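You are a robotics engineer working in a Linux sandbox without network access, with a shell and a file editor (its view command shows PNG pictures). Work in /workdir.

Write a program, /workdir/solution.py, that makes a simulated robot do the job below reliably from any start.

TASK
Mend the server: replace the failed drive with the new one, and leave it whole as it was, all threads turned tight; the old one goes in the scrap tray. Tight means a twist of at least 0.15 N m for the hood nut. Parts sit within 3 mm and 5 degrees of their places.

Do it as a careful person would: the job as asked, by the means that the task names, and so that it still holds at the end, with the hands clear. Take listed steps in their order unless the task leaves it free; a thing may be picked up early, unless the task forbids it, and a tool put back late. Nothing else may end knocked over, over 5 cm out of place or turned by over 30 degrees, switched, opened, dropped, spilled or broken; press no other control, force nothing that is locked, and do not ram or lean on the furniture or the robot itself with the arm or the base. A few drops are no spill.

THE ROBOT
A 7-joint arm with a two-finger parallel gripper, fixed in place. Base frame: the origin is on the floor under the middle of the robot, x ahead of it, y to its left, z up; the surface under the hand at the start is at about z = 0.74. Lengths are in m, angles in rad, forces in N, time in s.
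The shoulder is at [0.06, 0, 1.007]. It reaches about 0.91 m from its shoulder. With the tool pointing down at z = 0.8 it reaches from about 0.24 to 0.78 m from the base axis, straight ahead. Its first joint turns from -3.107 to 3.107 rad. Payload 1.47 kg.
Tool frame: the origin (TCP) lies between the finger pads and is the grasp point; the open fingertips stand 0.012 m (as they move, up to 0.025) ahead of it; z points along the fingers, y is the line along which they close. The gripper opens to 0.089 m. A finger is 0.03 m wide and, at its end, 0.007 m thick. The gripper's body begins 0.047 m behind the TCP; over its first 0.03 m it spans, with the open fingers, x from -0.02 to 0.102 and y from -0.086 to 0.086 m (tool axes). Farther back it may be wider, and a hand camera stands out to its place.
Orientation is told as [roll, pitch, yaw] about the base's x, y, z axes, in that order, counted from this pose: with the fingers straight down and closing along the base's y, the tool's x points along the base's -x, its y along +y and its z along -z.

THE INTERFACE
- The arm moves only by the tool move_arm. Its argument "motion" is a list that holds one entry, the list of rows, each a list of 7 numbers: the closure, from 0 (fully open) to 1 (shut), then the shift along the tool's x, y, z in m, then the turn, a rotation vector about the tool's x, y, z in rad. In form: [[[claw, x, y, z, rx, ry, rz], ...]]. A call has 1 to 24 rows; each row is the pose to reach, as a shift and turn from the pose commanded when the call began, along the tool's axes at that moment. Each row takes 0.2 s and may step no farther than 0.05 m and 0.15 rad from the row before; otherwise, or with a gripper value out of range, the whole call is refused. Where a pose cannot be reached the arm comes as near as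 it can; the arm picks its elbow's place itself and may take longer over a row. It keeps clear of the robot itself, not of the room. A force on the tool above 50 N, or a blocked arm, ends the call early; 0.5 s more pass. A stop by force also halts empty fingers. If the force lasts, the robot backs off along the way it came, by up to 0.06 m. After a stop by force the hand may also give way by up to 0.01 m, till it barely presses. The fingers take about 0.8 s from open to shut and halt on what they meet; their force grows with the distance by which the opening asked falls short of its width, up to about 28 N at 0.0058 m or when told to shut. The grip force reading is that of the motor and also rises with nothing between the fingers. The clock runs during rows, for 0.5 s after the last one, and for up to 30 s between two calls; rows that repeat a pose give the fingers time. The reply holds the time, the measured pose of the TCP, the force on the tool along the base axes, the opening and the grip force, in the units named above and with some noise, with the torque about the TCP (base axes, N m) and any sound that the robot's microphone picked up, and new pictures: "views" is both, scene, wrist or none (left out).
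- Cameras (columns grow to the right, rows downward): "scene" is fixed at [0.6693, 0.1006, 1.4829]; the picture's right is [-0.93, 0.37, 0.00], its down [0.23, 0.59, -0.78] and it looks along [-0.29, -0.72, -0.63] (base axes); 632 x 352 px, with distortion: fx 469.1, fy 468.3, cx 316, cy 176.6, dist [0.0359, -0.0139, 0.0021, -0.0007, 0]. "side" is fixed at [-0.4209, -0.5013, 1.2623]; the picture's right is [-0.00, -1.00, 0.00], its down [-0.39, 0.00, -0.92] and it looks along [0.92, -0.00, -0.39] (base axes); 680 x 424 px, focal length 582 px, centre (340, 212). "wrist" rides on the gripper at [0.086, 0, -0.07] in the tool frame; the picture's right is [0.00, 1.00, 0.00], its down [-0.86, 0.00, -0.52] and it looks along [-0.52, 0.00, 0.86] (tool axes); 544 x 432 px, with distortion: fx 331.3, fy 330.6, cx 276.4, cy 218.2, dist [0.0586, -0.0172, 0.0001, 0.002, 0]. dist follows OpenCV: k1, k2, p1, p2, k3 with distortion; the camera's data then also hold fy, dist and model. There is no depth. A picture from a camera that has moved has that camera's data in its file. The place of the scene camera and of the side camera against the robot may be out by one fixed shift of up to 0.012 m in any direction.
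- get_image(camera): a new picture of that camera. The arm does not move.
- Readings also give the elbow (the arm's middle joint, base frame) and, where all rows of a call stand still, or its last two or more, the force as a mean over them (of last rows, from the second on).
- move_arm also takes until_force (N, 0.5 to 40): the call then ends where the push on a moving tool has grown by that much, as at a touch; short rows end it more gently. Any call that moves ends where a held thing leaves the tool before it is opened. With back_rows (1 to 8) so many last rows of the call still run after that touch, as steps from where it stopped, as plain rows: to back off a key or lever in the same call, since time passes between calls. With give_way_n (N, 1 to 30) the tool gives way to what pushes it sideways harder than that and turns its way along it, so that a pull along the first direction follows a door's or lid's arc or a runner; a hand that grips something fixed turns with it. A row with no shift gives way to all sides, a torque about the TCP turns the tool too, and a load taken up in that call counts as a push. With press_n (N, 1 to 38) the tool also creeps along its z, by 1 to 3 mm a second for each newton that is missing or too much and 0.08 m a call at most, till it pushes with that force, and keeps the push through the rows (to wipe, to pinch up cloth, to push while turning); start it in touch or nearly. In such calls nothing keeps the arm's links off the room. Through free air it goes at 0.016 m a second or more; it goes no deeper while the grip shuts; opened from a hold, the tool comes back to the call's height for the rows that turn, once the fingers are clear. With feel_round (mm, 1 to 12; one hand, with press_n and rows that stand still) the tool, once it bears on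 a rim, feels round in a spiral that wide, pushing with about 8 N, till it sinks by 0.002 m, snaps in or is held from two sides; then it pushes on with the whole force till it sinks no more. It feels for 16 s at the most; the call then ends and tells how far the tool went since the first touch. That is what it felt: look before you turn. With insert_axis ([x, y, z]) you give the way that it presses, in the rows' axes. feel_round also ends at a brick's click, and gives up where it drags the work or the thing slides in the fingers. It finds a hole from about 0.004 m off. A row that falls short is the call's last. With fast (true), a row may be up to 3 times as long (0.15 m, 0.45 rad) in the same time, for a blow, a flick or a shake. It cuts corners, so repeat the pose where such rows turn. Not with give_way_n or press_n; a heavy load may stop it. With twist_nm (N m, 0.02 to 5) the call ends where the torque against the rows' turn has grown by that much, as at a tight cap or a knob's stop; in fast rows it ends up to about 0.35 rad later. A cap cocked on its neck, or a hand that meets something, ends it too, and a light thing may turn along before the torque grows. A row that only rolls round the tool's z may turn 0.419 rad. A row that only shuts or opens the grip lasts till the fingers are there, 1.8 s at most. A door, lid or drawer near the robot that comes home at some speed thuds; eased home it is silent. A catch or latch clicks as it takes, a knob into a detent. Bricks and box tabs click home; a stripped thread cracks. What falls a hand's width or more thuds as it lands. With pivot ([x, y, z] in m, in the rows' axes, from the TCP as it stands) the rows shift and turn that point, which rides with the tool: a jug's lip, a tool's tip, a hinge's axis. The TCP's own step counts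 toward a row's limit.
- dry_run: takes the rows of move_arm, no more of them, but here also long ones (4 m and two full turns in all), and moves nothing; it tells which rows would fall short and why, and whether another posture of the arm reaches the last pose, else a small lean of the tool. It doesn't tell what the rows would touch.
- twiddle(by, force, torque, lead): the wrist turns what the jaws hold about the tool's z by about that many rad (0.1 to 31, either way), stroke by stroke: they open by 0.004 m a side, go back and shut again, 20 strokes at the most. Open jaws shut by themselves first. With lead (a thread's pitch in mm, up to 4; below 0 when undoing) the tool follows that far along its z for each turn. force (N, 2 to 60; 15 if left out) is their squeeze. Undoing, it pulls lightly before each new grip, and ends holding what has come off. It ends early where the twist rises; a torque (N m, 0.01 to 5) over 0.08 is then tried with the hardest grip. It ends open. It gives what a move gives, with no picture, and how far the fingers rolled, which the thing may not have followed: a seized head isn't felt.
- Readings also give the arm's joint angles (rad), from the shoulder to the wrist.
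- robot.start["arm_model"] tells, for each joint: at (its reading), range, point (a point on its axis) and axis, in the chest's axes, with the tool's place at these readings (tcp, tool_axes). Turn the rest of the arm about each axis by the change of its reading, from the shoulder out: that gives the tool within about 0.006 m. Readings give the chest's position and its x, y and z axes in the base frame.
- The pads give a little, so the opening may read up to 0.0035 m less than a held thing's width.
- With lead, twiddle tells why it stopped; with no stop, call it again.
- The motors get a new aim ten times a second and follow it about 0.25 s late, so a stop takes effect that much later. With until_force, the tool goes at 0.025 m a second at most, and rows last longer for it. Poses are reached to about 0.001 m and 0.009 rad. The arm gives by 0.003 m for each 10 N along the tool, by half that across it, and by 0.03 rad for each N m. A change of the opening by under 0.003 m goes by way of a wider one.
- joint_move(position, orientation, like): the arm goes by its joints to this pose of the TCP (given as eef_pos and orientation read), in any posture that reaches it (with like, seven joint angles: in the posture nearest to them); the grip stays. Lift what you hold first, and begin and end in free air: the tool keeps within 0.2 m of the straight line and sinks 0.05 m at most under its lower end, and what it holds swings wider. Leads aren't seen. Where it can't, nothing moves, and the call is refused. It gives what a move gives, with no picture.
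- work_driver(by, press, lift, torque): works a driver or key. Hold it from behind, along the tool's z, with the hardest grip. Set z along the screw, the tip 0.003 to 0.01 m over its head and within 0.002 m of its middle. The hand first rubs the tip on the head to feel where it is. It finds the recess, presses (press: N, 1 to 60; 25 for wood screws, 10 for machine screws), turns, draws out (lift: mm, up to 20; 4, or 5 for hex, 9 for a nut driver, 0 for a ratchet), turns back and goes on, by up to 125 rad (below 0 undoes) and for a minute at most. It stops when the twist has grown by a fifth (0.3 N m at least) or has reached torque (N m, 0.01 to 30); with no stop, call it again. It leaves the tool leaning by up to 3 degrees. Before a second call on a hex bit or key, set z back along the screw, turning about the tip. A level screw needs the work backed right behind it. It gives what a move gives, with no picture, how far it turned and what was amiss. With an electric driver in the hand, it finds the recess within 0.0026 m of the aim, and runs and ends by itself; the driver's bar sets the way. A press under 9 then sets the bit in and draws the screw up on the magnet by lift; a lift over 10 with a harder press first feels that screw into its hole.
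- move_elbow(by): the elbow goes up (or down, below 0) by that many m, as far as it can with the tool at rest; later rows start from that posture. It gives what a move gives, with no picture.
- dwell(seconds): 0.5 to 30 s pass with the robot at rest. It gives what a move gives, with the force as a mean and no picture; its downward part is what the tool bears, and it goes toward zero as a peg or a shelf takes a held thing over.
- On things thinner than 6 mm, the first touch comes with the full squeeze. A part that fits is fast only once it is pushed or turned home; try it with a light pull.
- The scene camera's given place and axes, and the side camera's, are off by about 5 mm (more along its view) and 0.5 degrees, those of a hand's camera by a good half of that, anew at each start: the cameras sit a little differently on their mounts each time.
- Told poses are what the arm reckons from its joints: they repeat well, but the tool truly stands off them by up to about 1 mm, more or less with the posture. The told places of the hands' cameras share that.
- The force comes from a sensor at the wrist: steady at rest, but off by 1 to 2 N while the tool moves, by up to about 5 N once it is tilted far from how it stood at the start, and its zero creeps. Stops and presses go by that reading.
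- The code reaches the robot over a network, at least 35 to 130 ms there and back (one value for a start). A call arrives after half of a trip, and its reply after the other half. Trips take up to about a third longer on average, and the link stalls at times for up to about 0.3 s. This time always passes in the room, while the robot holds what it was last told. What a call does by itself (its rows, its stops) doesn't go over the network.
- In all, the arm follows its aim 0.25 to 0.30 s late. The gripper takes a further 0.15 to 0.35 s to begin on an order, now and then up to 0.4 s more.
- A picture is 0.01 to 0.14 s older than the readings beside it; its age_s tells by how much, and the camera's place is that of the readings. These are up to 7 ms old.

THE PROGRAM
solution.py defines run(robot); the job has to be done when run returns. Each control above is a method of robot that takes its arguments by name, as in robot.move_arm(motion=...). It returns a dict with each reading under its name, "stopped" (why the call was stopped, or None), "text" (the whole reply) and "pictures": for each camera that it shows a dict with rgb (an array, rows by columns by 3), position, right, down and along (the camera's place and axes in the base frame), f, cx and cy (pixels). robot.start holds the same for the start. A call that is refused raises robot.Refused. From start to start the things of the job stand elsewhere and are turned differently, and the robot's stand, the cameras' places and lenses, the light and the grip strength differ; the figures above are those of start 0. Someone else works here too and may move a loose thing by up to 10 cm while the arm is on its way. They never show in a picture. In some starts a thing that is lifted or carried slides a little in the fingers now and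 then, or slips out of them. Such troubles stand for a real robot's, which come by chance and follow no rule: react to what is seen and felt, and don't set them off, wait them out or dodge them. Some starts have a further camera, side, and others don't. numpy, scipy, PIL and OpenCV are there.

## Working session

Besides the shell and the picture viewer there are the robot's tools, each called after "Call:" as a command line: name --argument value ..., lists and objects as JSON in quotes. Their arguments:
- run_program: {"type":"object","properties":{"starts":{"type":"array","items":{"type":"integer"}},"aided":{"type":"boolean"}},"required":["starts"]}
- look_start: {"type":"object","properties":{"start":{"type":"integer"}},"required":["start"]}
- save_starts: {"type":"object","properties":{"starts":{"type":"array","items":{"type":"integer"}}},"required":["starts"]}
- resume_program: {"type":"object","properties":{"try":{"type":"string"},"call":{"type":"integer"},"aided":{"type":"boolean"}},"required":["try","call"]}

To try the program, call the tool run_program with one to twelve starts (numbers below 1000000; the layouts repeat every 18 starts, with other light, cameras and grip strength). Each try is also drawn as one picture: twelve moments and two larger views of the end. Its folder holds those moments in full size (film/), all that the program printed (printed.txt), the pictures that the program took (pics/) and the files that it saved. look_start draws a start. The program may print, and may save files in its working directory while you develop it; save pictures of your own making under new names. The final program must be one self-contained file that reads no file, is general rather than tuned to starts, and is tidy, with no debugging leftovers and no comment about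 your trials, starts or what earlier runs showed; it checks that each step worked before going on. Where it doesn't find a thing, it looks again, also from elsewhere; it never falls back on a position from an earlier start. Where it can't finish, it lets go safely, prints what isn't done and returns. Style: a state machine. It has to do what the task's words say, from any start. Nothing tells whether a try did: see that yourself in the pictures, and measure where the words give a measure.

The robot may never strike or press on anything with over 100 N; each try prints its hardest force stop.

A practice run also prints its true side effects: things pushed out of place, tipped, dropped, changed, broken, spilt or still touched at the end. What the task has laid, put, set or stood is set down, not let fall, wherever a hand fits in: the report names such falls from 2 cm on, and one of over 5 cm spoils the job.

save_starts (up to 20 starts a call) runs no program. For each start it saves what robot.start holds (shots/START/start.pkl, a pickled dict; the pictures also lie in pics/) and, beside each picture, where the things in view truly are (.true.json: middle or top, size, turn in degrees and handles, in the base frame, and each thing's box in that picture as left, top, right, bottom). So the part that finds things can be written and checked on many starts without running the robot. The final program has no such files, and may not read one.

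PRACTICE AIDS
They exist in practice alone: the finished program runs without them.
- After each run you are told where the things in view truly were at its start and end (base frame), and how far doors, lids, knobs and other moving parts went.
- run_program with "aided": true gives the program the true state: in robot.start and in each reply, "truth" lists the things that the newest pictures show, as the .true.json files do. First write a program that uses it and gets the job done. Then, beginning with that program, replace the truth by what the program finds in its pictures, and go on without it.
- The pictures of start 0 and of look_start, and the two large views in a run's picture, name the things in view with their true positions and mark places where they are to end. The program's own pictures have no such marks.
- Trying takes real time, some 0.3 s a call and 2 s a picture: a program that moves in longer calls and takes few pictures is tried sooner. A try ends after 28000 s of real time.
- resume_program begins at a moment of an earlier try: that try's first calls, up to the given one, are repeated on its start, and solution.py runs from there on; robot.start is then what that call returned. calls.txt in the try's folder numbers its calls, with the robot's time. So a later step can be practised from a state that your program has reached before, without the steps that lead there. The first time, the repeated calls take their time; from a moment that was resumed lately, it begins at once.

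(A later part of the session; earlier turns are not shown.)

View /workdir/tmp/scene0.png

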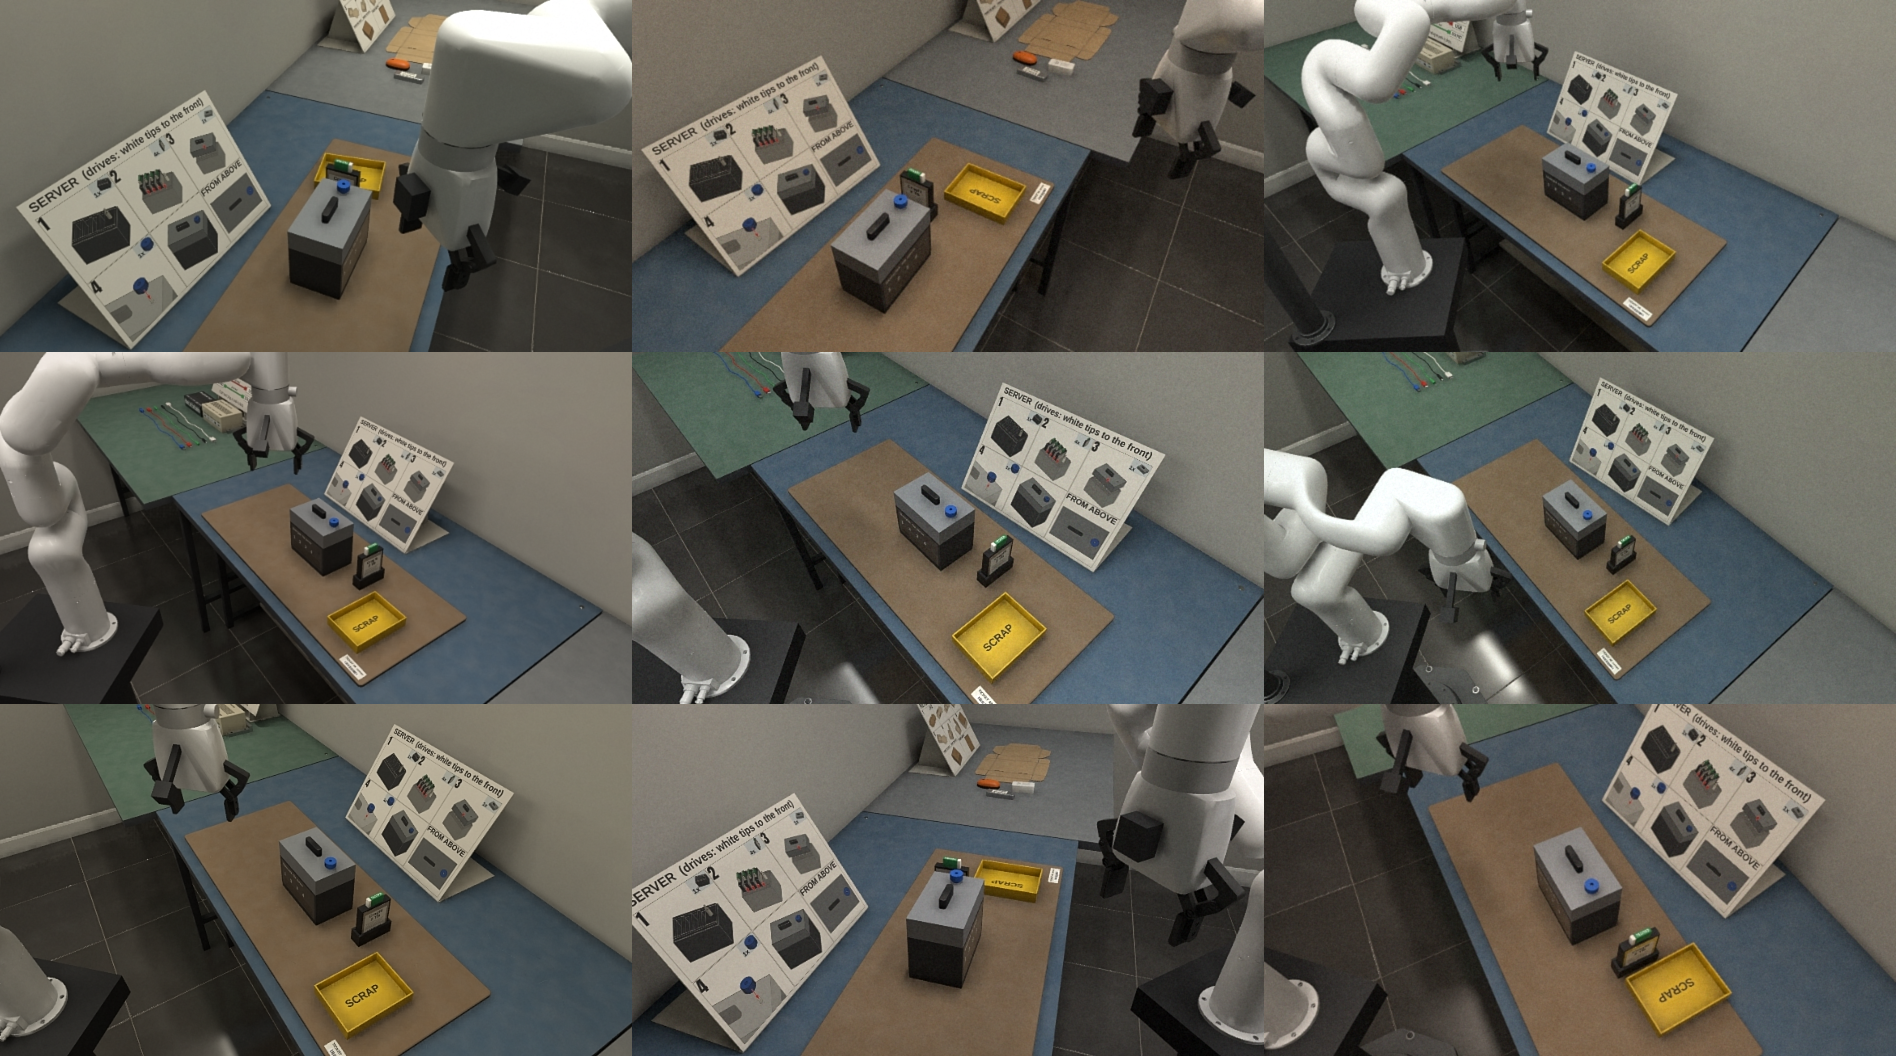

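View /workdir/tmp/scene1.png

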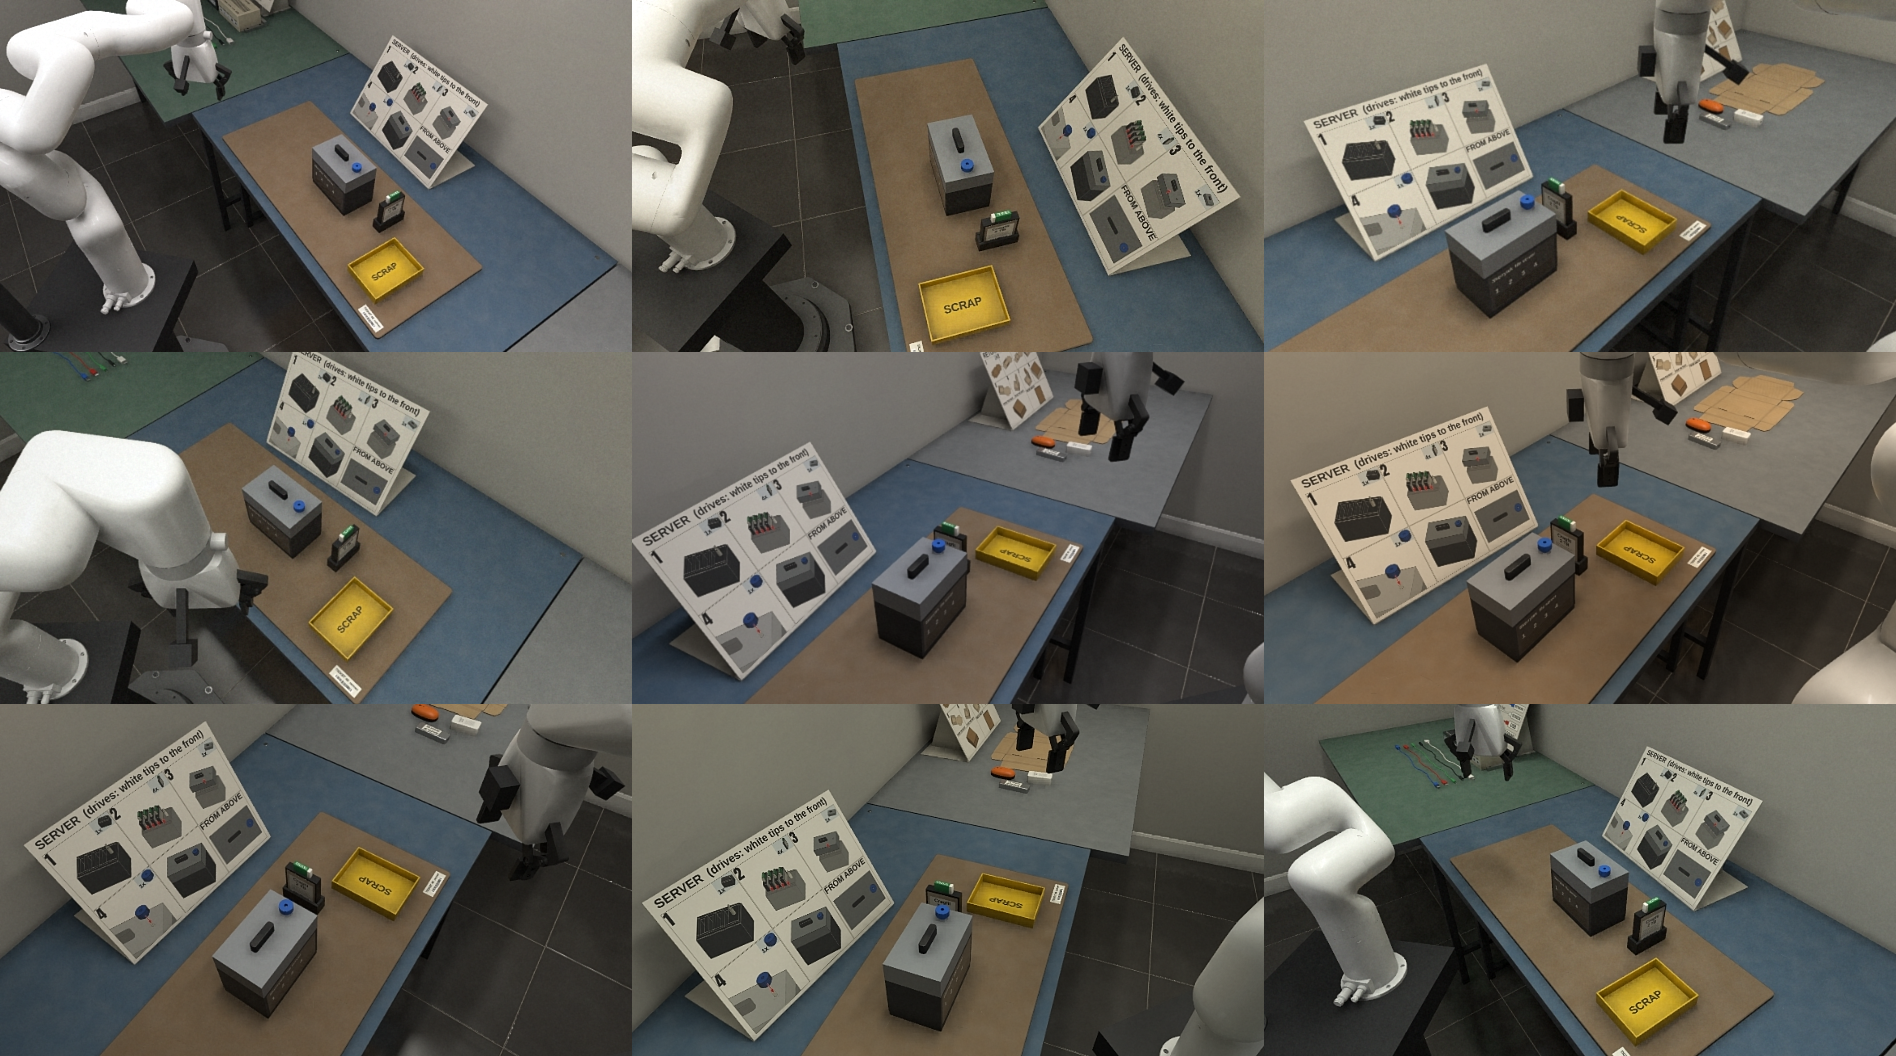

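View /workdir/tmp/side0.png

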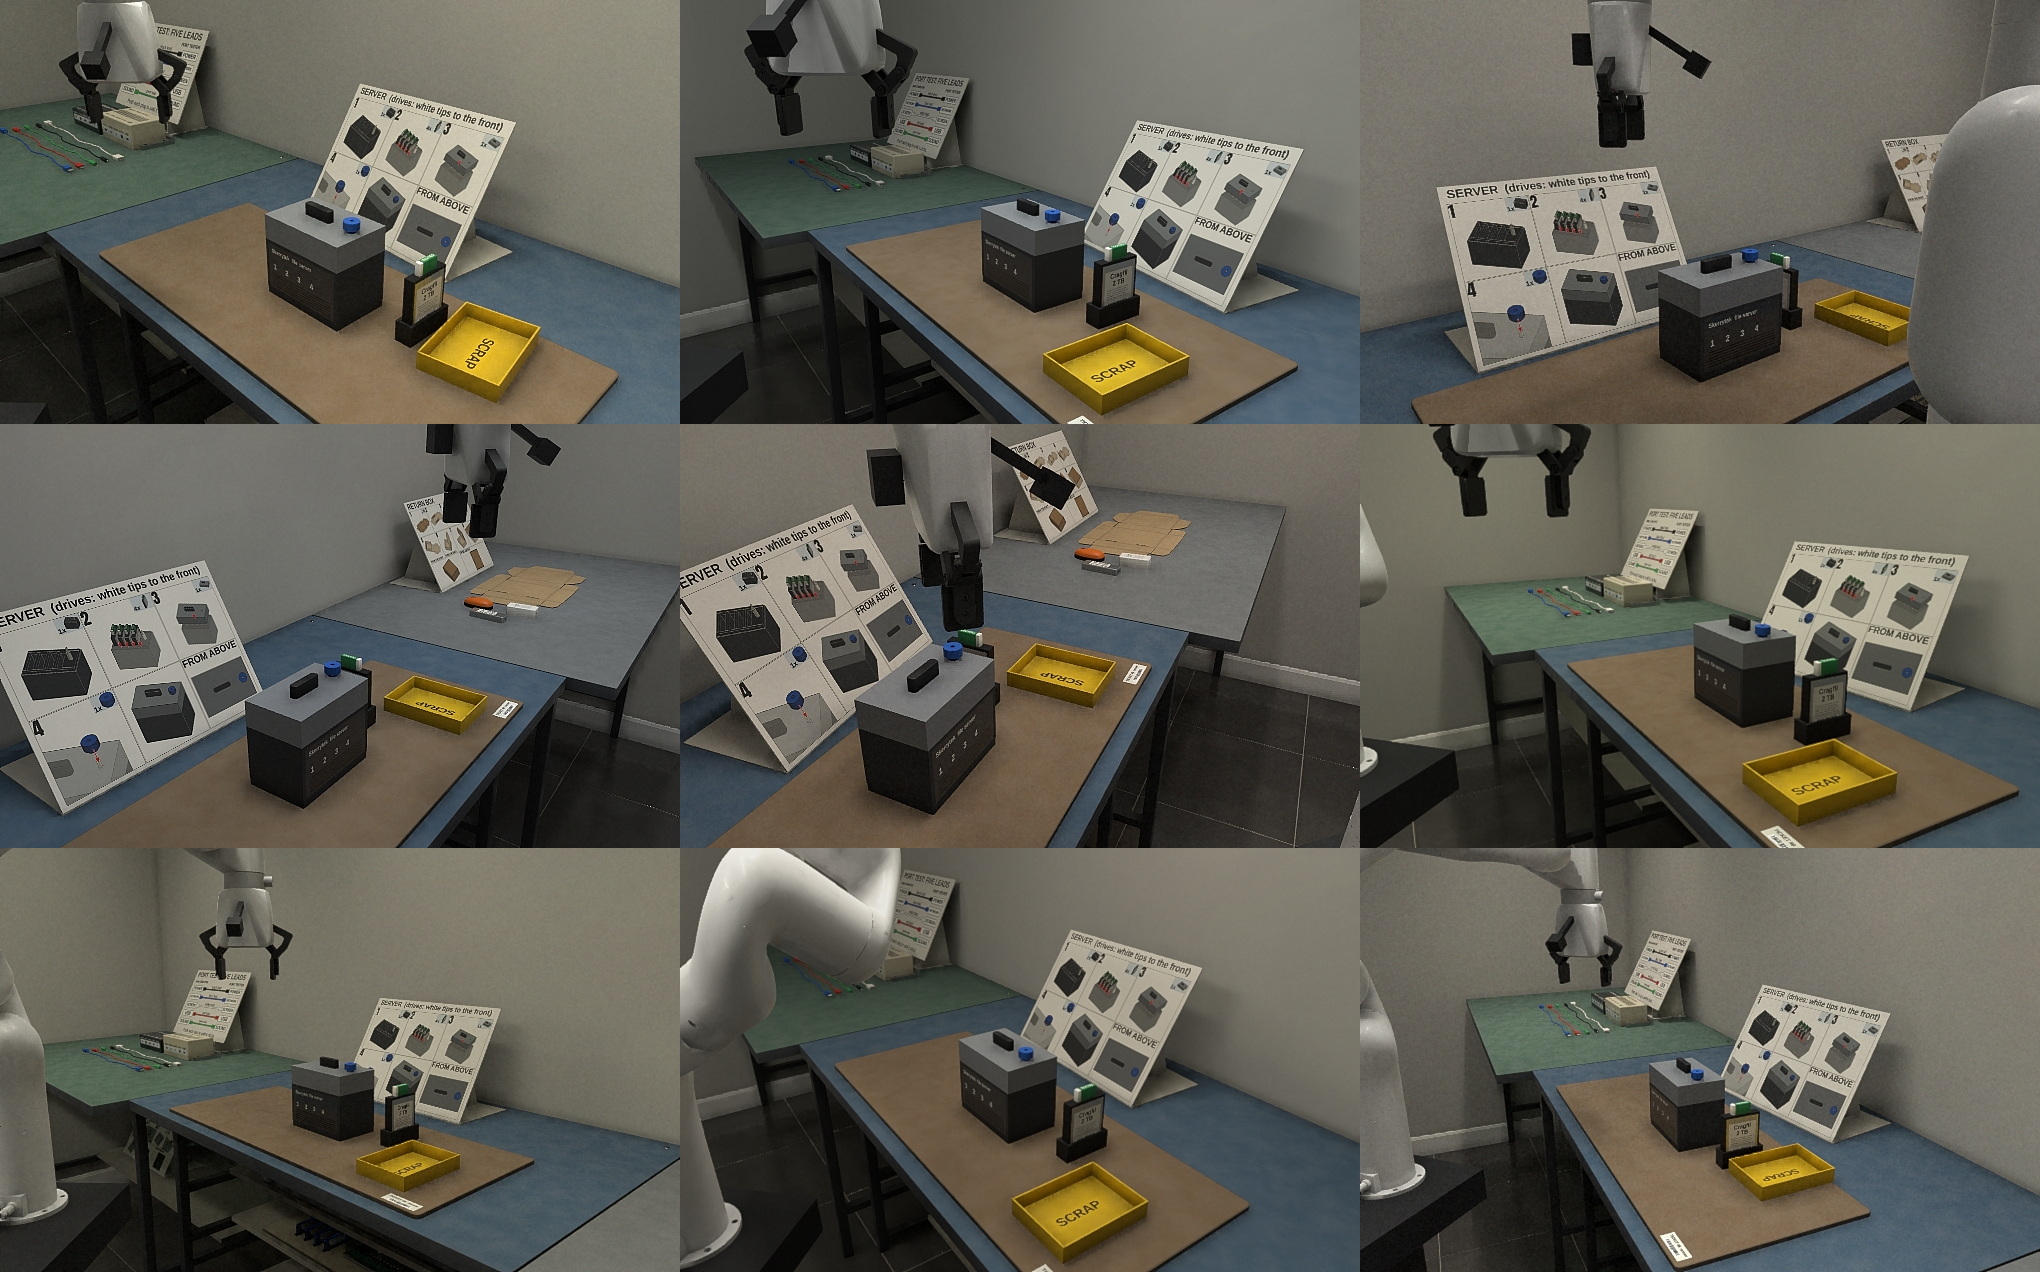

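```bash
cd /workdir; cat > lib0.py <<'EOF'
import numpy as np, cv2, pickle, math
from scipy.spatial.transform import Rotation as Rot
R0=np.diag([-1.,1.,-1.])
def Rof(o): return Rot.from_euler('xyz',o).as_matrix()@R0
def down(yaw,tilt=0.0):
    return Rot.from_euler('z',yaw).as_matrix()@Rot.from_euler('y',tilt).as_matrix()@R0
class Arm:
    def __init__(s,robot):
        s.r=robot; s.last=robot.start; s.p=np.array(s.last['eef_pos']); s.R=Rof(s.last['orientation']); s.claw=0.0
        s.n=0
    def note(s,res,tag=''):
        s.last=res
        print(tag,'|',' ; '.join(l for l in res['text'].split('\n') if not l.startswith(('joint','elbow','chest'))), '| J',res['joint angles'])
    def go(s,p=None,R=None,claw=None,step=0.04,rstep=0.14,hold=0,tag='',**kw):
        p=s.p.copy() if p is None else np.array(p,float); R=s.R if R is None else R
        if claw is not None: s.claw=claw
        while True:
            d=s.R.T@(p-s.p); rv=Rot.from_matrix(s.R.T@R).as_rotvec()
            n=max(1,int(math.ceil(max(np.linalg.norm(d)/step,np.linalg.norm(rv)/rstep))))
            m=min(n,24-hold)
            rows=[[s.claw,*(d*(i+1)/n),*(rv*(i+1)/n)] for i in range(m)]
            if m==n: rows+= [rows[-1]]*hold
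            res=s.r.move_arm(motion=[[[float(x) for x in r] for r in rows]],**kw)
            s.note(res,tag)
            if res['stopped']:
                s.p=np.array(res['eef_pos']); s.R=Rof(res['orientation']); return res
            s.p=s.p+s.R@(d*m/n); s.R=s.R@Rot.from_rotvec(rv*m/n).as_matrix()
            if m==n: return res
    def sync(s,res,tag=''):
        s.note(res,tag); s.p=np.array(res['eef_pos']); s.R=Rof(res['orientation'])
    def pic(s,name,cam='wrist'):
        res=s.r.get_image(camera=cam)
        pic=res['pictures'][cam]
        pickle.dump(dict(pic=pic,truth=res.get('truth'),eef=s.last['eef_pos'],ori=s.last['orientation']),open(f'{name}.pkl','wb'))
        cv2.imwrite(f'{name}.png',pic['rgb'][:,:,::-1])
        return res
EOF
cat lib0.py > solution.py; cat >> solution.py <<'EOF'
def run(robot):
    a=Arm(robot)
    T={t['name']:t for t in robot.start['truth']}
    c=np.array(T['server hood']['centre']); c[2]=0
    X=np.array([-1,-1,0])/2**.5; Y=np.array([1,-1,0])/2**.5; Z=np.array([0,0,1.])
    def S(x,y,z): return c+x*X+y*Y+z*Z
    y0=-math.pi/4
    a.go(S(0,-0.05,1.08),down(y0)); a.pic('v0')
    a.go(S(0,0.05,1.05),down(y0,-0.6)); a.pic('v1')
    a.go(S(-0.1,0.10,1.03),down(y0,-0.6)); a.pic('v2')
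    a.go(S(0.1,0.10,1.03),down(y0,-0.6)); a.pic('v3')
    a.go(S(0.06,0.0,1.03),down(y0))
    a.go(S(0.06,0.0,0.95),down(y0)); a.pic('v4')
    a.go(S(0.17,0.0,0.95),down(y0)); a.pic('v5')
    a.go(S(0.37,-0.15,0.95),down(y0)); a.pic('v6')
    a.go(S(0.37,-0.15,0.82),down(y0)); a.pic('v7')
    a.go(S(0.37,-0.15,1.0),down(y0))
    a.go(S(0.0,-0.15,1.0),down(y0))
    a.go(S(0.0,-0.12,0.85),down(y0,-0.5)); a.pic('v8')
    a.go(S(0.0,-0.15,1.05),down(y0))
EOF
```

```text
(no output)
```

Call:
run_program --starts '[4]' --aided true

```text
start 4: the program ran to its end; ended at 22 s after 22 calls; force stops 0; side effects: none; picture: runs/002_start4/film.png
truly, at the start (base frame, m): server hood middle [0.406, -0.406, 0.879], turned -135.0 degrees; drive middle [0.314, -0.554, 0.81], turned -135.0 degrees; hood nut middle [0.363, -0.448, 0.899], turned -135.0 degrees; scrap tray top [0.151, -0.561, 0.752], turned -45.0 degrees; server middle [0.406, -0.406, 0.825], turned -135.0 degrees; brown work board middle [0.392, -0.392, 0.761], turned -135.0 degrees
truly, at the end (base frame, m): server hood middle [0.406, -0.406, 0.879], turned -135.0 degrees; drive middle [0.314, -0.554, 0.81], turned -135.0 degrees; hood nut middle [0.363, -0.448, 0.899], turned -135.0 degrees; scrap tray top [0.151, -0.561, 0.752], turned -45.0 degrees; server middle [0.406, -0.406, 0.825], turned -135.0 degrees
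rad) | J [-3.056, -0.707, 1.627, 1.567, 0.726, 1.508, 2.487]
 | t: 11.4 ; eef_pos: [0.3677, -0.4548, 0.951] ; orientation: [0.0, -0.033, -0.787] ; force: [-0.2, 0.1, -0.6] ; moment: [-0.03, -0.02, -0.02] ; opening: 0.0889 ; gripper_force: 0.0 | J [-3.047, -0.784, 1.698, 1.724, 0.817, 1.349, 2.428]
 | t: 12.3 ; eef_pos: [0.3621, -0.462, 0.9514] ; orientation: [0.0, -0.035, -0.778] ; force: [0.2, 0.2, -0.2] ; moment: [-0.03, 0.01, -0.01] ; opening: 0.0889 ; gripper_force: 0.0 ; out of reach, approached as far as the arm can: row 1 (row 1: joint 1 at its end (1 is at the shoulder); short by 0.027 m and 0.0 rad) | J [-3.065, -0.958, 1.569, 1.693, 0.988, 1.48, 2.321]
 | t: 13.4 ; eef_pos: [0.3281, -0.4668, 0.9514] ; orientation: [-0.007, -0.04, -0.775] ; force: [0.0, 0.0, -0.1] ; moment: [0.0, 0.0, 0.0] ; opening: 0.0889 ; gripper_force: 0.1 ; out of reach, approached as far as the arm can: row 2 (row 2: joint 1 at its end (1 is at the shoulder); short by 0.038 m and 0.017 rad) | J [-3.061, -0.801, 1.637, 1.778, 0.843, 1.347, 2.316]
 | t: 14.5 ; eef_pos: [0.3321, -0.4675, 0.9205] ; orientation: [-0.007, -0.044, -0.768] ; force: [-0.5, -0.5, 1.1] ; moment: [0.02, -0.01, 0.0] ; opening: 0.0889 ; gripper_force: 0.2 ; out of reach, approached as far as the arm can: row 2 (row 2: joint 1 at its end (1 is at the shoulder); short by 0.033 m and 0.0 rad) | J [-3.063, -1.007, 1.564, 1.799, 1.051, 1.424, 2.213]
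 | t: 16.2 ; eef_pos: [0.3287, -0.4615, 1.0577] ; orientation: [-0.007, -0.049, -0.761] ; force: [0.3, -0.1, -0.1] ; moment: [0.02, 0.03, 0.0] ; opening: 0.0889 ; gripper_force: 0.0 ; out of reach, approached as far as the arm can: row 4 (row 4: joint 1 at its end (1 is at the shoulder); short by 0.007 m and 0.0 rad) | J [-3.061, -0.66, 1.564, 1.571, 0.688, 1.532, 2.405]
 | t: 18.8 ; eef_pos: [0.5845, -0.194, 1.0538] ; orientation: [-0.011, -0.049, -0.762] ; force: [0.1, 0.0, 0.0] ; moment: [0.01, 0.02, -0.01] ; opening: 0.0889 ; gripper_force: 0.0 | J [-2.501, -0.845, 1.524, 1.435, 0.846, 1.648, 3.046]
 | t: 20.2 ; eef_pos: [0.6106, -0.2215, 0.906] ; orientation: [-0.011, -0.553, -0.755] ; force: [0.5, -0.3, 0.6] ; moment: [0.04, 0.09, 0.0] ; opening: 0.0889 ; gripper_force: 0.1 | J [-2.194, -1.107, 1.632, 2.04, 1.358, 0.787, 2.779]
 | t: 22.3 ; eef_pos: [0.5826, -0.1922, 1.1034] ; orientation: [-0.01, -0.054, -0.762] ; force: [0.1, 0.1, 0.2] ; moment: [0.01, 0.01, 0.0] ; opening: 0.0889 ; gripper_force: 0.0 | J [-2.571, -0.845, 1.463, 1.276, 0.876, 1.789, 3.06]
```

```bash
cd /workdir; ls runs/002_start4 runs/002_start4/*/; cat runs/002_start4/printed.txt; cat runs/002_start4/calls.txt | head -30
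```

```text
runs/002_start4:
calls.txt
film
film.png
pics
printed.txt
solution.py
v0.pkl
v0.png
v1.pkl
v1.png
v2.pkl
v2.png
v3.pkl
v3.png
v4.pkl
v4.png
v5.pkl
v5.png
v6.pkl
v6.png
v7.pkl
v7.png
v8.pkl
v8.png

runs/002_start4/film/:
00_0s.png
01_0s.png
02_7s.png
03_7s.png
04_7s.png
05_12s.png
06_12s.png
07_19s.png
08_19s.png
09_19s.png
10_22s.png
11_22s.png

runs/002_start4/pics/:
000_scene.json
000_scene.png
000_side.json
000_side.png
000_wrist.json
000_wrist.png
002_wrist.json
002_wrist.png
004_wrist.json
004_wrist.png
007_wrist.json
007_wrist.png
009_wrist.json
009_wrist.png
012_wrist.json
012_wrist.png
015_wrist.json
015_wrist.png
017_wrist.json
017_wrist.png
019_wrist.json
019_wrist.png
024_wrist.json
024_wrist.png
 | t: 1.8 ; eef_pos: [0.3702, -0.3705, 1.0804] ; orientation: [-0.002, 0.002, -0.785] ; force: [-0.4, -0.1, 0.3] ; moment: [0.02, -0.04, 0.0] ; opening: 0.0889 ; gripper_force: 0.0 | J [-0.869, 0.017, -0.003, 1.696, -0.002, 1.429, 3.054]
 | t: 3.5 ; eef_pos: [0.4412, -0.4415, 1.0506] ; orientation: [0.003, -0.595, -0.791] ; force: [-0.1, 0.2, 0.5] ; moment: [-0.03, 0.02, -0.01] ; opening: 0.0889 ; gripper_force: 0.1 | J [-0.853, -0.033, -0.012, 2.082, 0.096, 0.501, 2.995]
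 | t: 6.8 ; eef_pos: [0.5469, -0.4059, 1.0301] ; orientation: [-0.002, -0.6, -0.789] ; force: [-0.2, -0.1, 0.1] ; moment: [0.02, -0.02, 0.02] ; opening: 0.0889 ; gripper_force: 0.1 | J [-2.595, -0.782, 1.59, 1.841, 1.115, 0.831, 2.58]
 | t: 8.5 ; eef_pos: [0.4065, -0.5466, 1.0303] ; orientation: [0.002, -0.6, -0.785] ; force: [0.4, 0.6, 0.1] ; moment: [-0.07, 0.05, -0.06] ; opening: 0.0889 ; gripper_force: 0.1 | J [-3.06, -0.656, 1.723, 1.77, 1.159, 0.902, 2.21]
 | t: 10.2 ; eef_pos: [0.3664, -0.4525, 1.0311] ; orientation: [-0.002, -0.035, -0.787] ; force: [0.2, -0.3, 0.3] ; moment: [0.05, 0.02, 0.01] ; opening: 0.0889 ; gripper_force: 0.1 ; out of reach, approached as far as the arm can: row 5 (row 5: joint 1 at its end (1 is at the shoulder); short by 0.005 m and 0.035 rad) | J [-3.056, -0.707, 1.627, 1.567, 0.726, 1.508, 2.487]
 | t: 11.4 ; eef_pos: [0.3677, -0.4548, 0.951] ; orientation: [0.0, -0.033, -0.787] ; force: [-0.2, 0.1, -0.6] ; moment: [-0.03, -0.02, -0.02] ; opening: 0.0889 ; gripper_force: 0.0 | J [-3.047, -0.784, 1.698, 1.724, 0.817, 1.349, 2.428]
 | t: 12.3 ; eef_pos: [0.3621, -0.462, 0.9514] ; orientation: [0.0, -0.035, -0.778] ; force: [0.2, 0.2, -0.2] ; moment: [-0.03, 0.01, -0.01] ; opening: 0.0889 ; gripper_force: 0.0 ; out of reach, approached as far as the arm can: row 1 (row 1: joint 1 at its end (1 is at the shoulder); short by 0.027 m and 0.0 rad) | J [-3.065, -0.958, 1.569, 1.693, 0.988, 1.48, 2.321]
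 | t: 13.4 ; eef_pos: [0.3281, -0.4668, 0.9514] ; orientation: [-0.007, -0.04, -0.775] ; force: [0.0, 0.0, -0.1] ; moment: [0.0, 0.0, 0.0] ; opening: 0.0889 ; gripper_force: 0.1 ; out of reach, approached as far as the arm can: row 2 (row 2: joint 1 at its end (1 is at the shoulder); short by 0.038 m and 0.017 rad) | J [-3.061, -0.801, 1.637, 1.778, 0.843, 1.347, 2.316]
 | t: 14.5 ; eef_pos: [0.3321, -0.4675, 0.9205] ; orientation: [-0.007, -0.044, -0.768] ; force: [-0.5, -0.5, 1.1] ; moment: [0.02, -0.01, 0.0] ; opening: 0.0889 ; gripper_force: 0.2 ; out of reach, approached as far as the arm can: row 2 (row 2: joint 1 at its end (1 is at the shoulder); short by 0.033 m and 0.0 rad) | J [-3.063, -1.007, 1.564, 1.799, 1.051, 1.424, 2.213]
 | t: 16.2 ; eef_pos: [0.3287, -0.4615, 1.0577] ; orientation: [-0.007, -0.049, -0.761] ; force: [0.3, -0.1, -0.1] ; moment: [0.02, 0.03, 0.0] ; opening: 0.0889 ; gripper_force: 0.0 ; out of reach, approached as far as the arm can: row 4 (row 4: joint 1 at its end (1 is at the shoulder); short by 0.007 m and 0.0 rad) | J [-3.061, -0.66, 1.564, 1.571, 0.688, 1.532, 2.405]
 | t: 18.8 ; eef_pos: [0.5845, -0.194, 1.0538] ; orientation: [-0.011, -0.049, -0.762] ; force: [0.1, 0.0, 0.0] ; moment: [0.01, 0.02, -0.01] ; opening: 0.0889 ; gripper_force: 0.0 | J [-2.501, -0.845, 1.524, 1.435, 0.846, 1.648, 3.046]
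 | t: 20.2 ; eef_pos: [0.6106, -0.2215, 0.906] ; orientation: [-0.011, -0.553, -0.755] ; force: [0.5, -0.3, 0.6] ; moment: [0.04, 0.09, 0.0] ; opening: 0.0889 ; gripper_force: 0.1 | J [-2.194, -1.107, 1.632, 2.04, 1.358, 0.787, 2.779]
 | t: 22.3 ; eef_pos: [0.5826, -0.1922, 1.1034] ; orientation: [-0.01, -0.054, -0.762] ; force: [0.1, 0.1, 0.2] ; moment: [0.01, 0.01, 0.0] ; opening: 0.0889 ; gripper_force: 0.0 | J [-2.571, -0.845, 1.463, 1.276, 0.876, 1.789, 3.06]
1 1.8 s move_arm
2 1.9 s get_image
3 3.5 s move_arm
4 3.6 s get_image
5 6.8 s move_arm
6 6.8 s get_image
7 8.5 s move_arm
8 8.6 s get_image
9 10.2 s move_arm
10 11.4 s move_arm
11 11.5 s get_image
12 12.3 s move_arm
13 12.4 s get_image
14 13.4 s move_arm
15 13.5 s get_image
16 14.5 s move_arm
17 14.6 s get_image
18 16.2 s move_arm
19 18.8 s move_arm
20 20.2 s move_arm
21 20.3 s get_image
22 22.3 s move_arm
```

View /workdir/runs/002_start4/film.png

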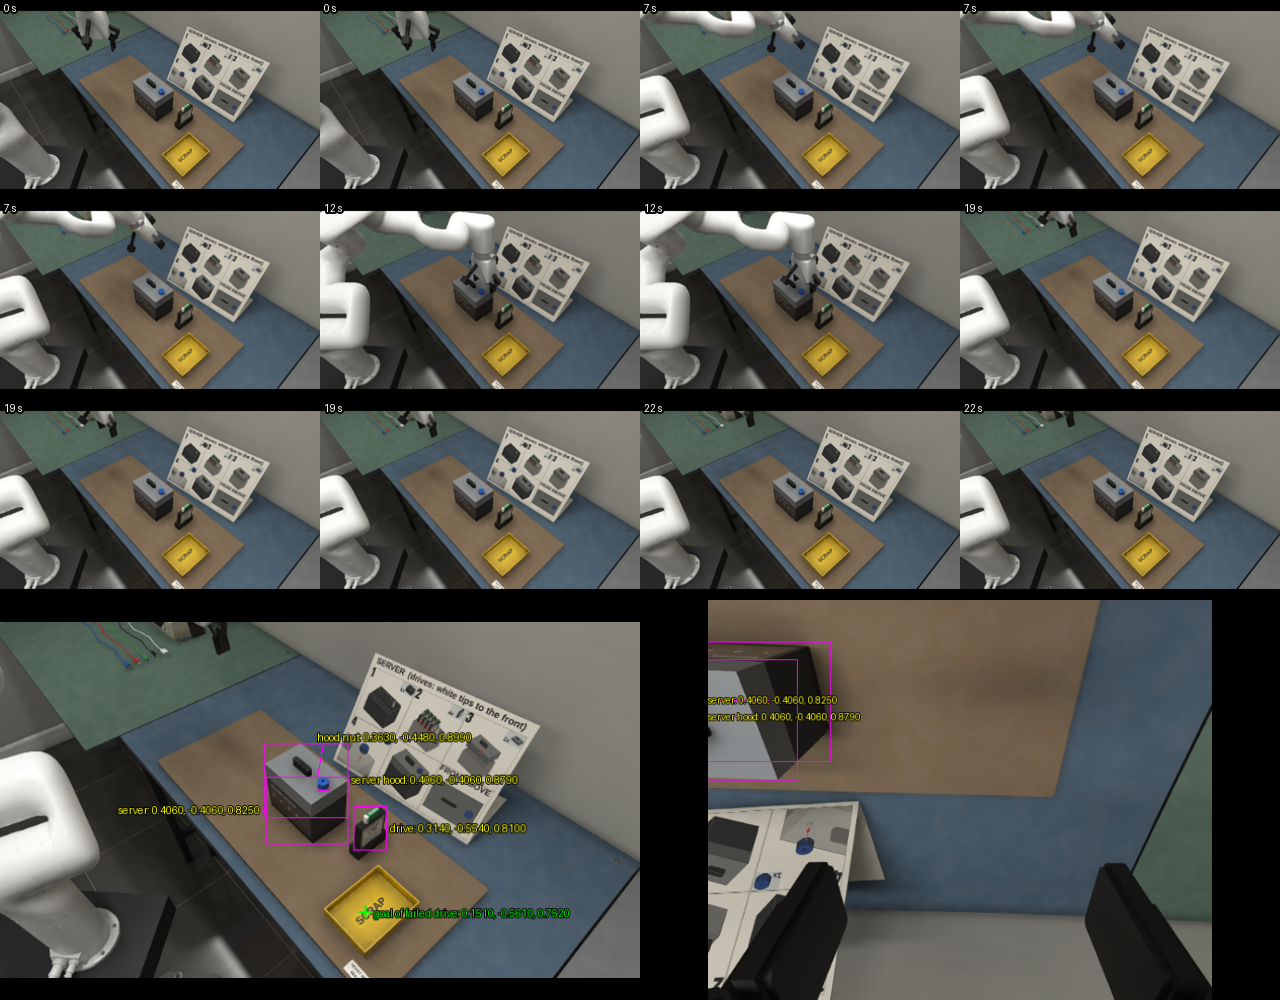

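```bash
cd /workdir; cat > mont.py <<'EOF'
import sys,cv2,numpy as np
def mont(files,out,cols=3,scale=1.0):
    ims=[]
    for f in files:
        im=cv2.imread(f) if isinstance(f,str) else f
        if scale!=1: im=cv2.resize(im,None,fx=scale,fy=scale,interpolation=cv2.INTER_CUBIC if scale>1 else cv2.INTER_AREA)
        im=im.copy()
        if isinstance(f,str): cv2.putText(im,'/'.join(f.split('/')[-3:])[-34:],(3,12),0,0.4,(0,255,255),1)
        ims.append(im)
    h=max(i.shape[0] for i in ims); w=max(i.shape[1] for i in ims)
    rows=(len(ims)+cols-1)//cols
    M=np.zeros((rows*h,cols*w,3),np.uint8)
    for k,i in enumerate(ims): M[k//cols*h:k//cols*h+i.shape[0],k%cols*w:k%cols*w+i.shape[1]]=i
    cv2.imwrite(out,M)
if __name__=='__main__':
    mont(sys.argv[4:],sys.argv[1],int(sys.argv[2]),float(sys.argv[3]))
EOF
python3 -c "
import cv2
from mont import mont
mont([cv2.imread(f'runs/002_start4/v{i}.png')[::-1,::-1] for i in [0,1,2,3,4,8]],'tmp/m.png',3,1.2)"
```

```text
(no output)
```

View /workdir/tmp/m.png

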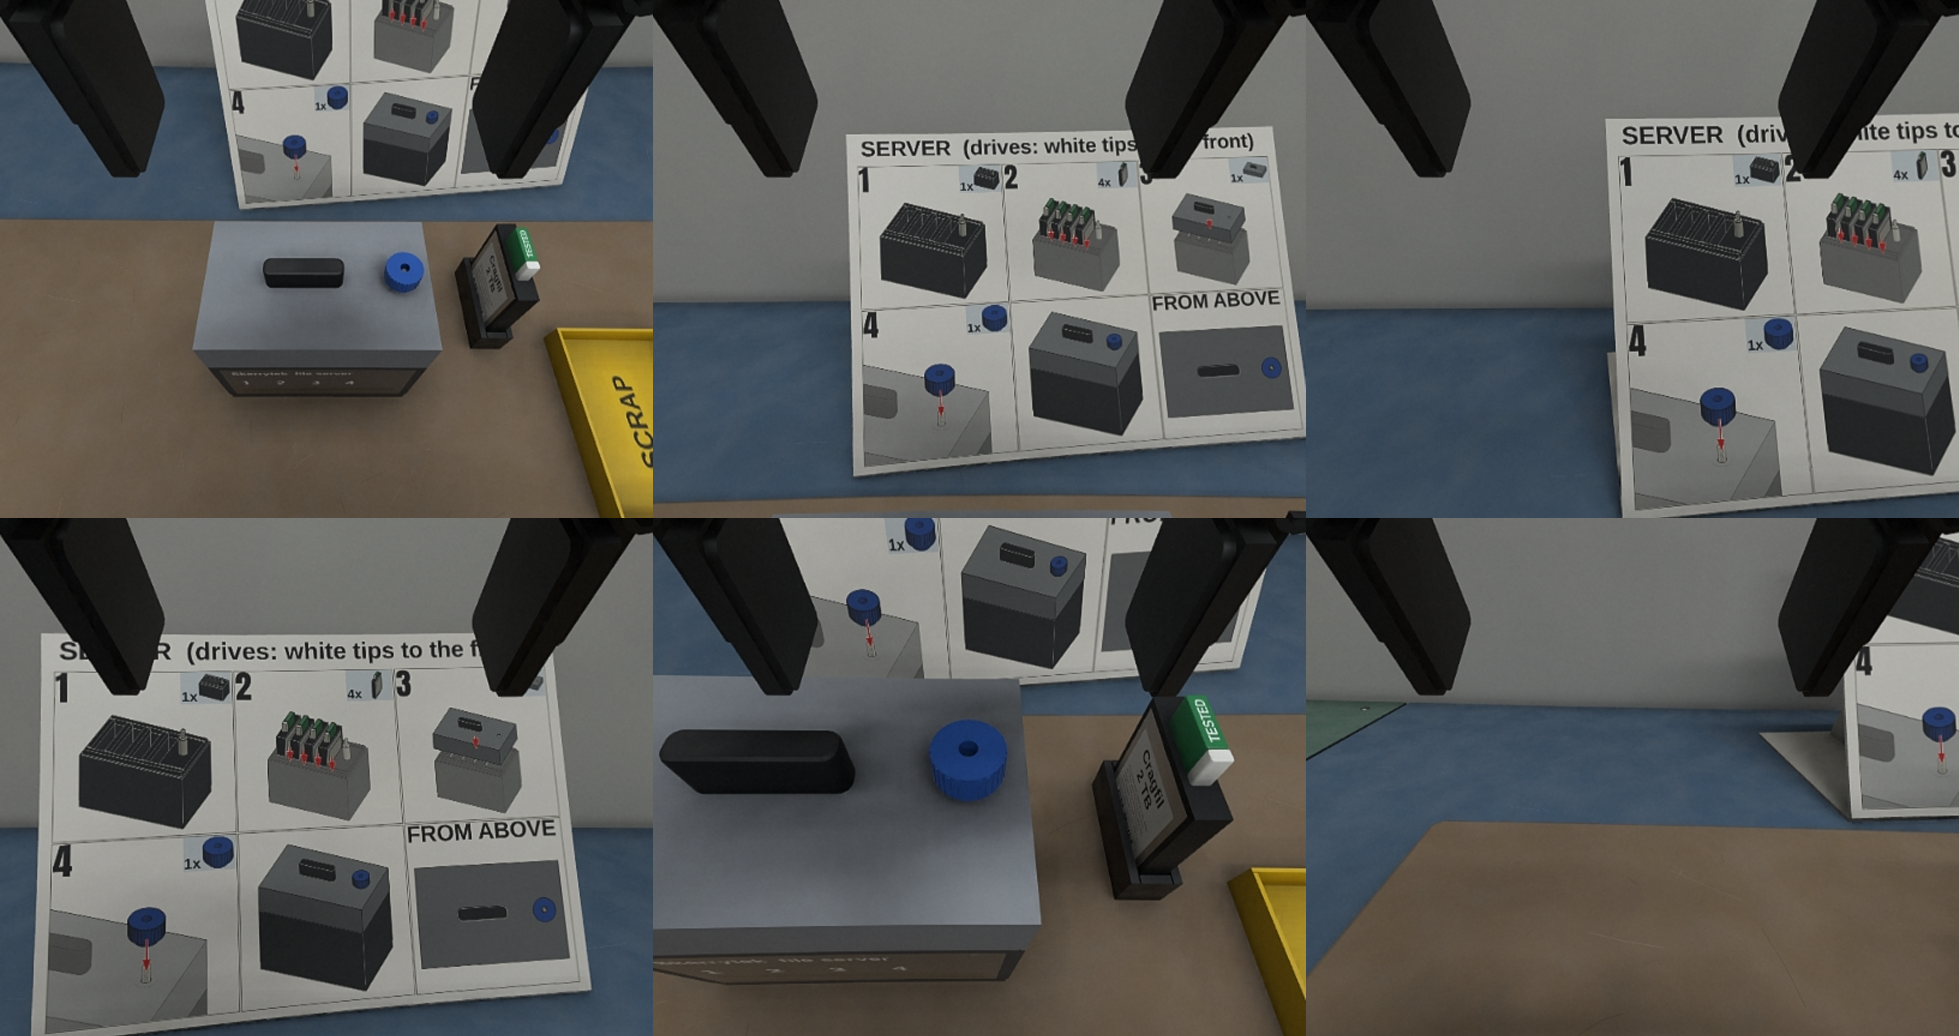

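```bash
cd /workdir; cat >> lib0.py <<'EOF'
class Kin:
    def __init__(s,start):
        m=start['arm_model']; s.at=np.array(m['at']); s.rng=np.array(m['range']); s.pt=np.array(m['point']); s.ax=np.array(m['axis'])
        s.ax/=np.linalg.norm(s.ax,axis=1)[:,None]
        s.tcp=np.array(m['tcp']); s.Rt=Rot.from_matrix(np.array(m['tool_axes']).T).as_matrix(); s.o=np.array(start['chest position'])
    def fk(s,q):
        R=np.eye(3); t=np.zeros(3); A=[];P=[]
        for i in range(7):
            A.append(R@s.ax[i]); P.append(R@s.pt[i]+t)
            Ri=Rot.from_rotvec(s.ax[i]*(q[i]-s.at[i])).as_matrix()
            t=t+R@(s.pt[i]-Ri@s.pt[i]); R=R@Ri
        p=R@s.tcp+t; A=np.array(A);P=np.array(P)
        J=np.vstack([np.cross(A,p-P).T,A.T])
        return p+s.o,R@s.Rt,J
    def ik(s,p,R):
        az=math.atan2(p[1]-s.o[1]-s.pt[0][1],p[0]-s.o[0]-s.pt[0][0])
        yaw=math.atan2(R[1,0],R[0,0])
        q=np.array([az,0,0,1.7,0,1.4,(az-yaw+math.pi)%(2*math.pi)-math.pi])
        for _ in range(60):
            pp,RR,J=s.fk(q)
            e=np.r_[p-pp,Rot.from_matrix(R@RR.T).as_rotvec()]
            J[:,2]=0
            dq=J.T@np.linalg.solve(J@J.T+1e-4*np.eye(6),e)
            q+=dq/max(1,np.abs(dq).max()/0.3)
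            if np.abs(e).max()<1e-5: break
        return q,np.abs(e).max()
def jm(a,k,p,R,tag='jm'):
    q,e=k.ik(np.array(p),R)
    res=a.r.joint_move(position=[float(x) for x in p],orientation=[float(x) for x in Rot.from_matrix(R@R0).as_euler('xyz')],like=[float(x) for x in q])
    a.note(res,tag); a.p=np.array(p,float); a.R=R
    return res
EOF
python3 - <<'EOF'
from lib0 import *
st=pickle.load(open('shots/4/start.pkl','rb'))
k=Kin(st)
print(k.fk([-3.056, -0.707, 1.627, 1.567, 0.726, 1.508, 2.487])[:2])
for p in [(0.406,-0.406,0.9),(0.477,-0.477,0.9),(0.441,-0.512,1.05),(0.349,-0.661,0.86),(0.349,-0.661,1.0),(0.349,-0.661,1.05),(0.42,-0.59,1.05),(0.3,-0.3,0.77)]:
    print(p,[np.round(x,3) for x in k.ik(np.array(p),down(3*math.pi/4))])
EOF
cat lib0.py > solution.py; cat >> solution.py <<'EOF'
def run(robot):
    a=Arm(robot); k=Kin(robot.start)
    T={t['name']:t for t in robot.start['truth']}
    c=np.array(T['server hood']['centre']); c[2]=0
    X=np.array([-1,-1,0])/2**.5; Y=np.array([1,-1,0])/2**.5; Z=np.array([0,0,1.])
    def S(x,y,z): return c+x*X+y*Y+z*Z
    y0=3*math.pi/4
    jm(a,k,S(0.0,0.0,1.08),down(y0)); a.pic('v0')
    a.go(S(0.37,-0.15,1.0)); a.pic('v1')
    a.go(S(0.37,-0.17,0.80)); a.pic('v2')
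    a.go(S(0.37,-0.15,1.0))
    a.go(S(0.06,0,1.0)); a.pic('v3')
    a.go(S(0.06,0,0.94),claw=0.5); a.pic('v4')
    a.go(S(0.06,0,0.93),claw=1,hold=3); a.pic('v5')
    a.go(S(0.06,0,0.89),until_force=3,step=0.005); a.pic('v6')
    a.go(S(0.06,0,0.95))
EOF
```

```text
(array([ 0.36681362, -0.45247218,  1.03087735]), array([[-0.70596932,  0.70784924,  0.02359599],
       [ 0.70735918,  0.70636084, -0.02640732],
       [-0.03535968, -0.00195192, -0.99937274]]))
(0.406, -0.406, 0.9) [array([-0.865,  0.276,  0.   ,  1.89 , -0.   ,  0.976, -0.08 ]), np.float64(0.0)]
(0.477, -0.477, 0.9) [array([-0.853,  0.621,  0.   ,  1.368,  0.   ,  1.153, -0.067]), np.float64(0.0)]
(0.441, -0.512, 1.05) [array([-0.931,  0.673,  0.   ,  0.85 , -0.   ,  1.618, -0.146]), np.float64(0.0)]
(0.349, -0.661, 0.86) [array([-1.159,  1.293,  0.   ,  0.302,  0.   ,  1.546, -0.373]), np.float64(0.005)]
(0.349, -0.661, 1.0) [array([-1.159,  0.959,  0.   ,  0.545,  0.   ,  1.635, -0.373]), np.float64(0.035)]
(0.349, -0.661, 1.05) [array([-1.159,  0.917,  0.   ,  0.5  ,  0.   ,  1.721, -0.373]), np.float64(0.051)]
(0.42, -0.59, 1.05) [array([-1.023,  0.899,  0.   ,  0.5  ,  0.   ,  1.741, -0.238]), np.float64(0.026)]
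(0.3, -0.3, 0.77) [array([-0.896,  0.126,  0.   ,  2.563, -0.   ,  0.452, -0.111]), np.float64(0.0)]
```

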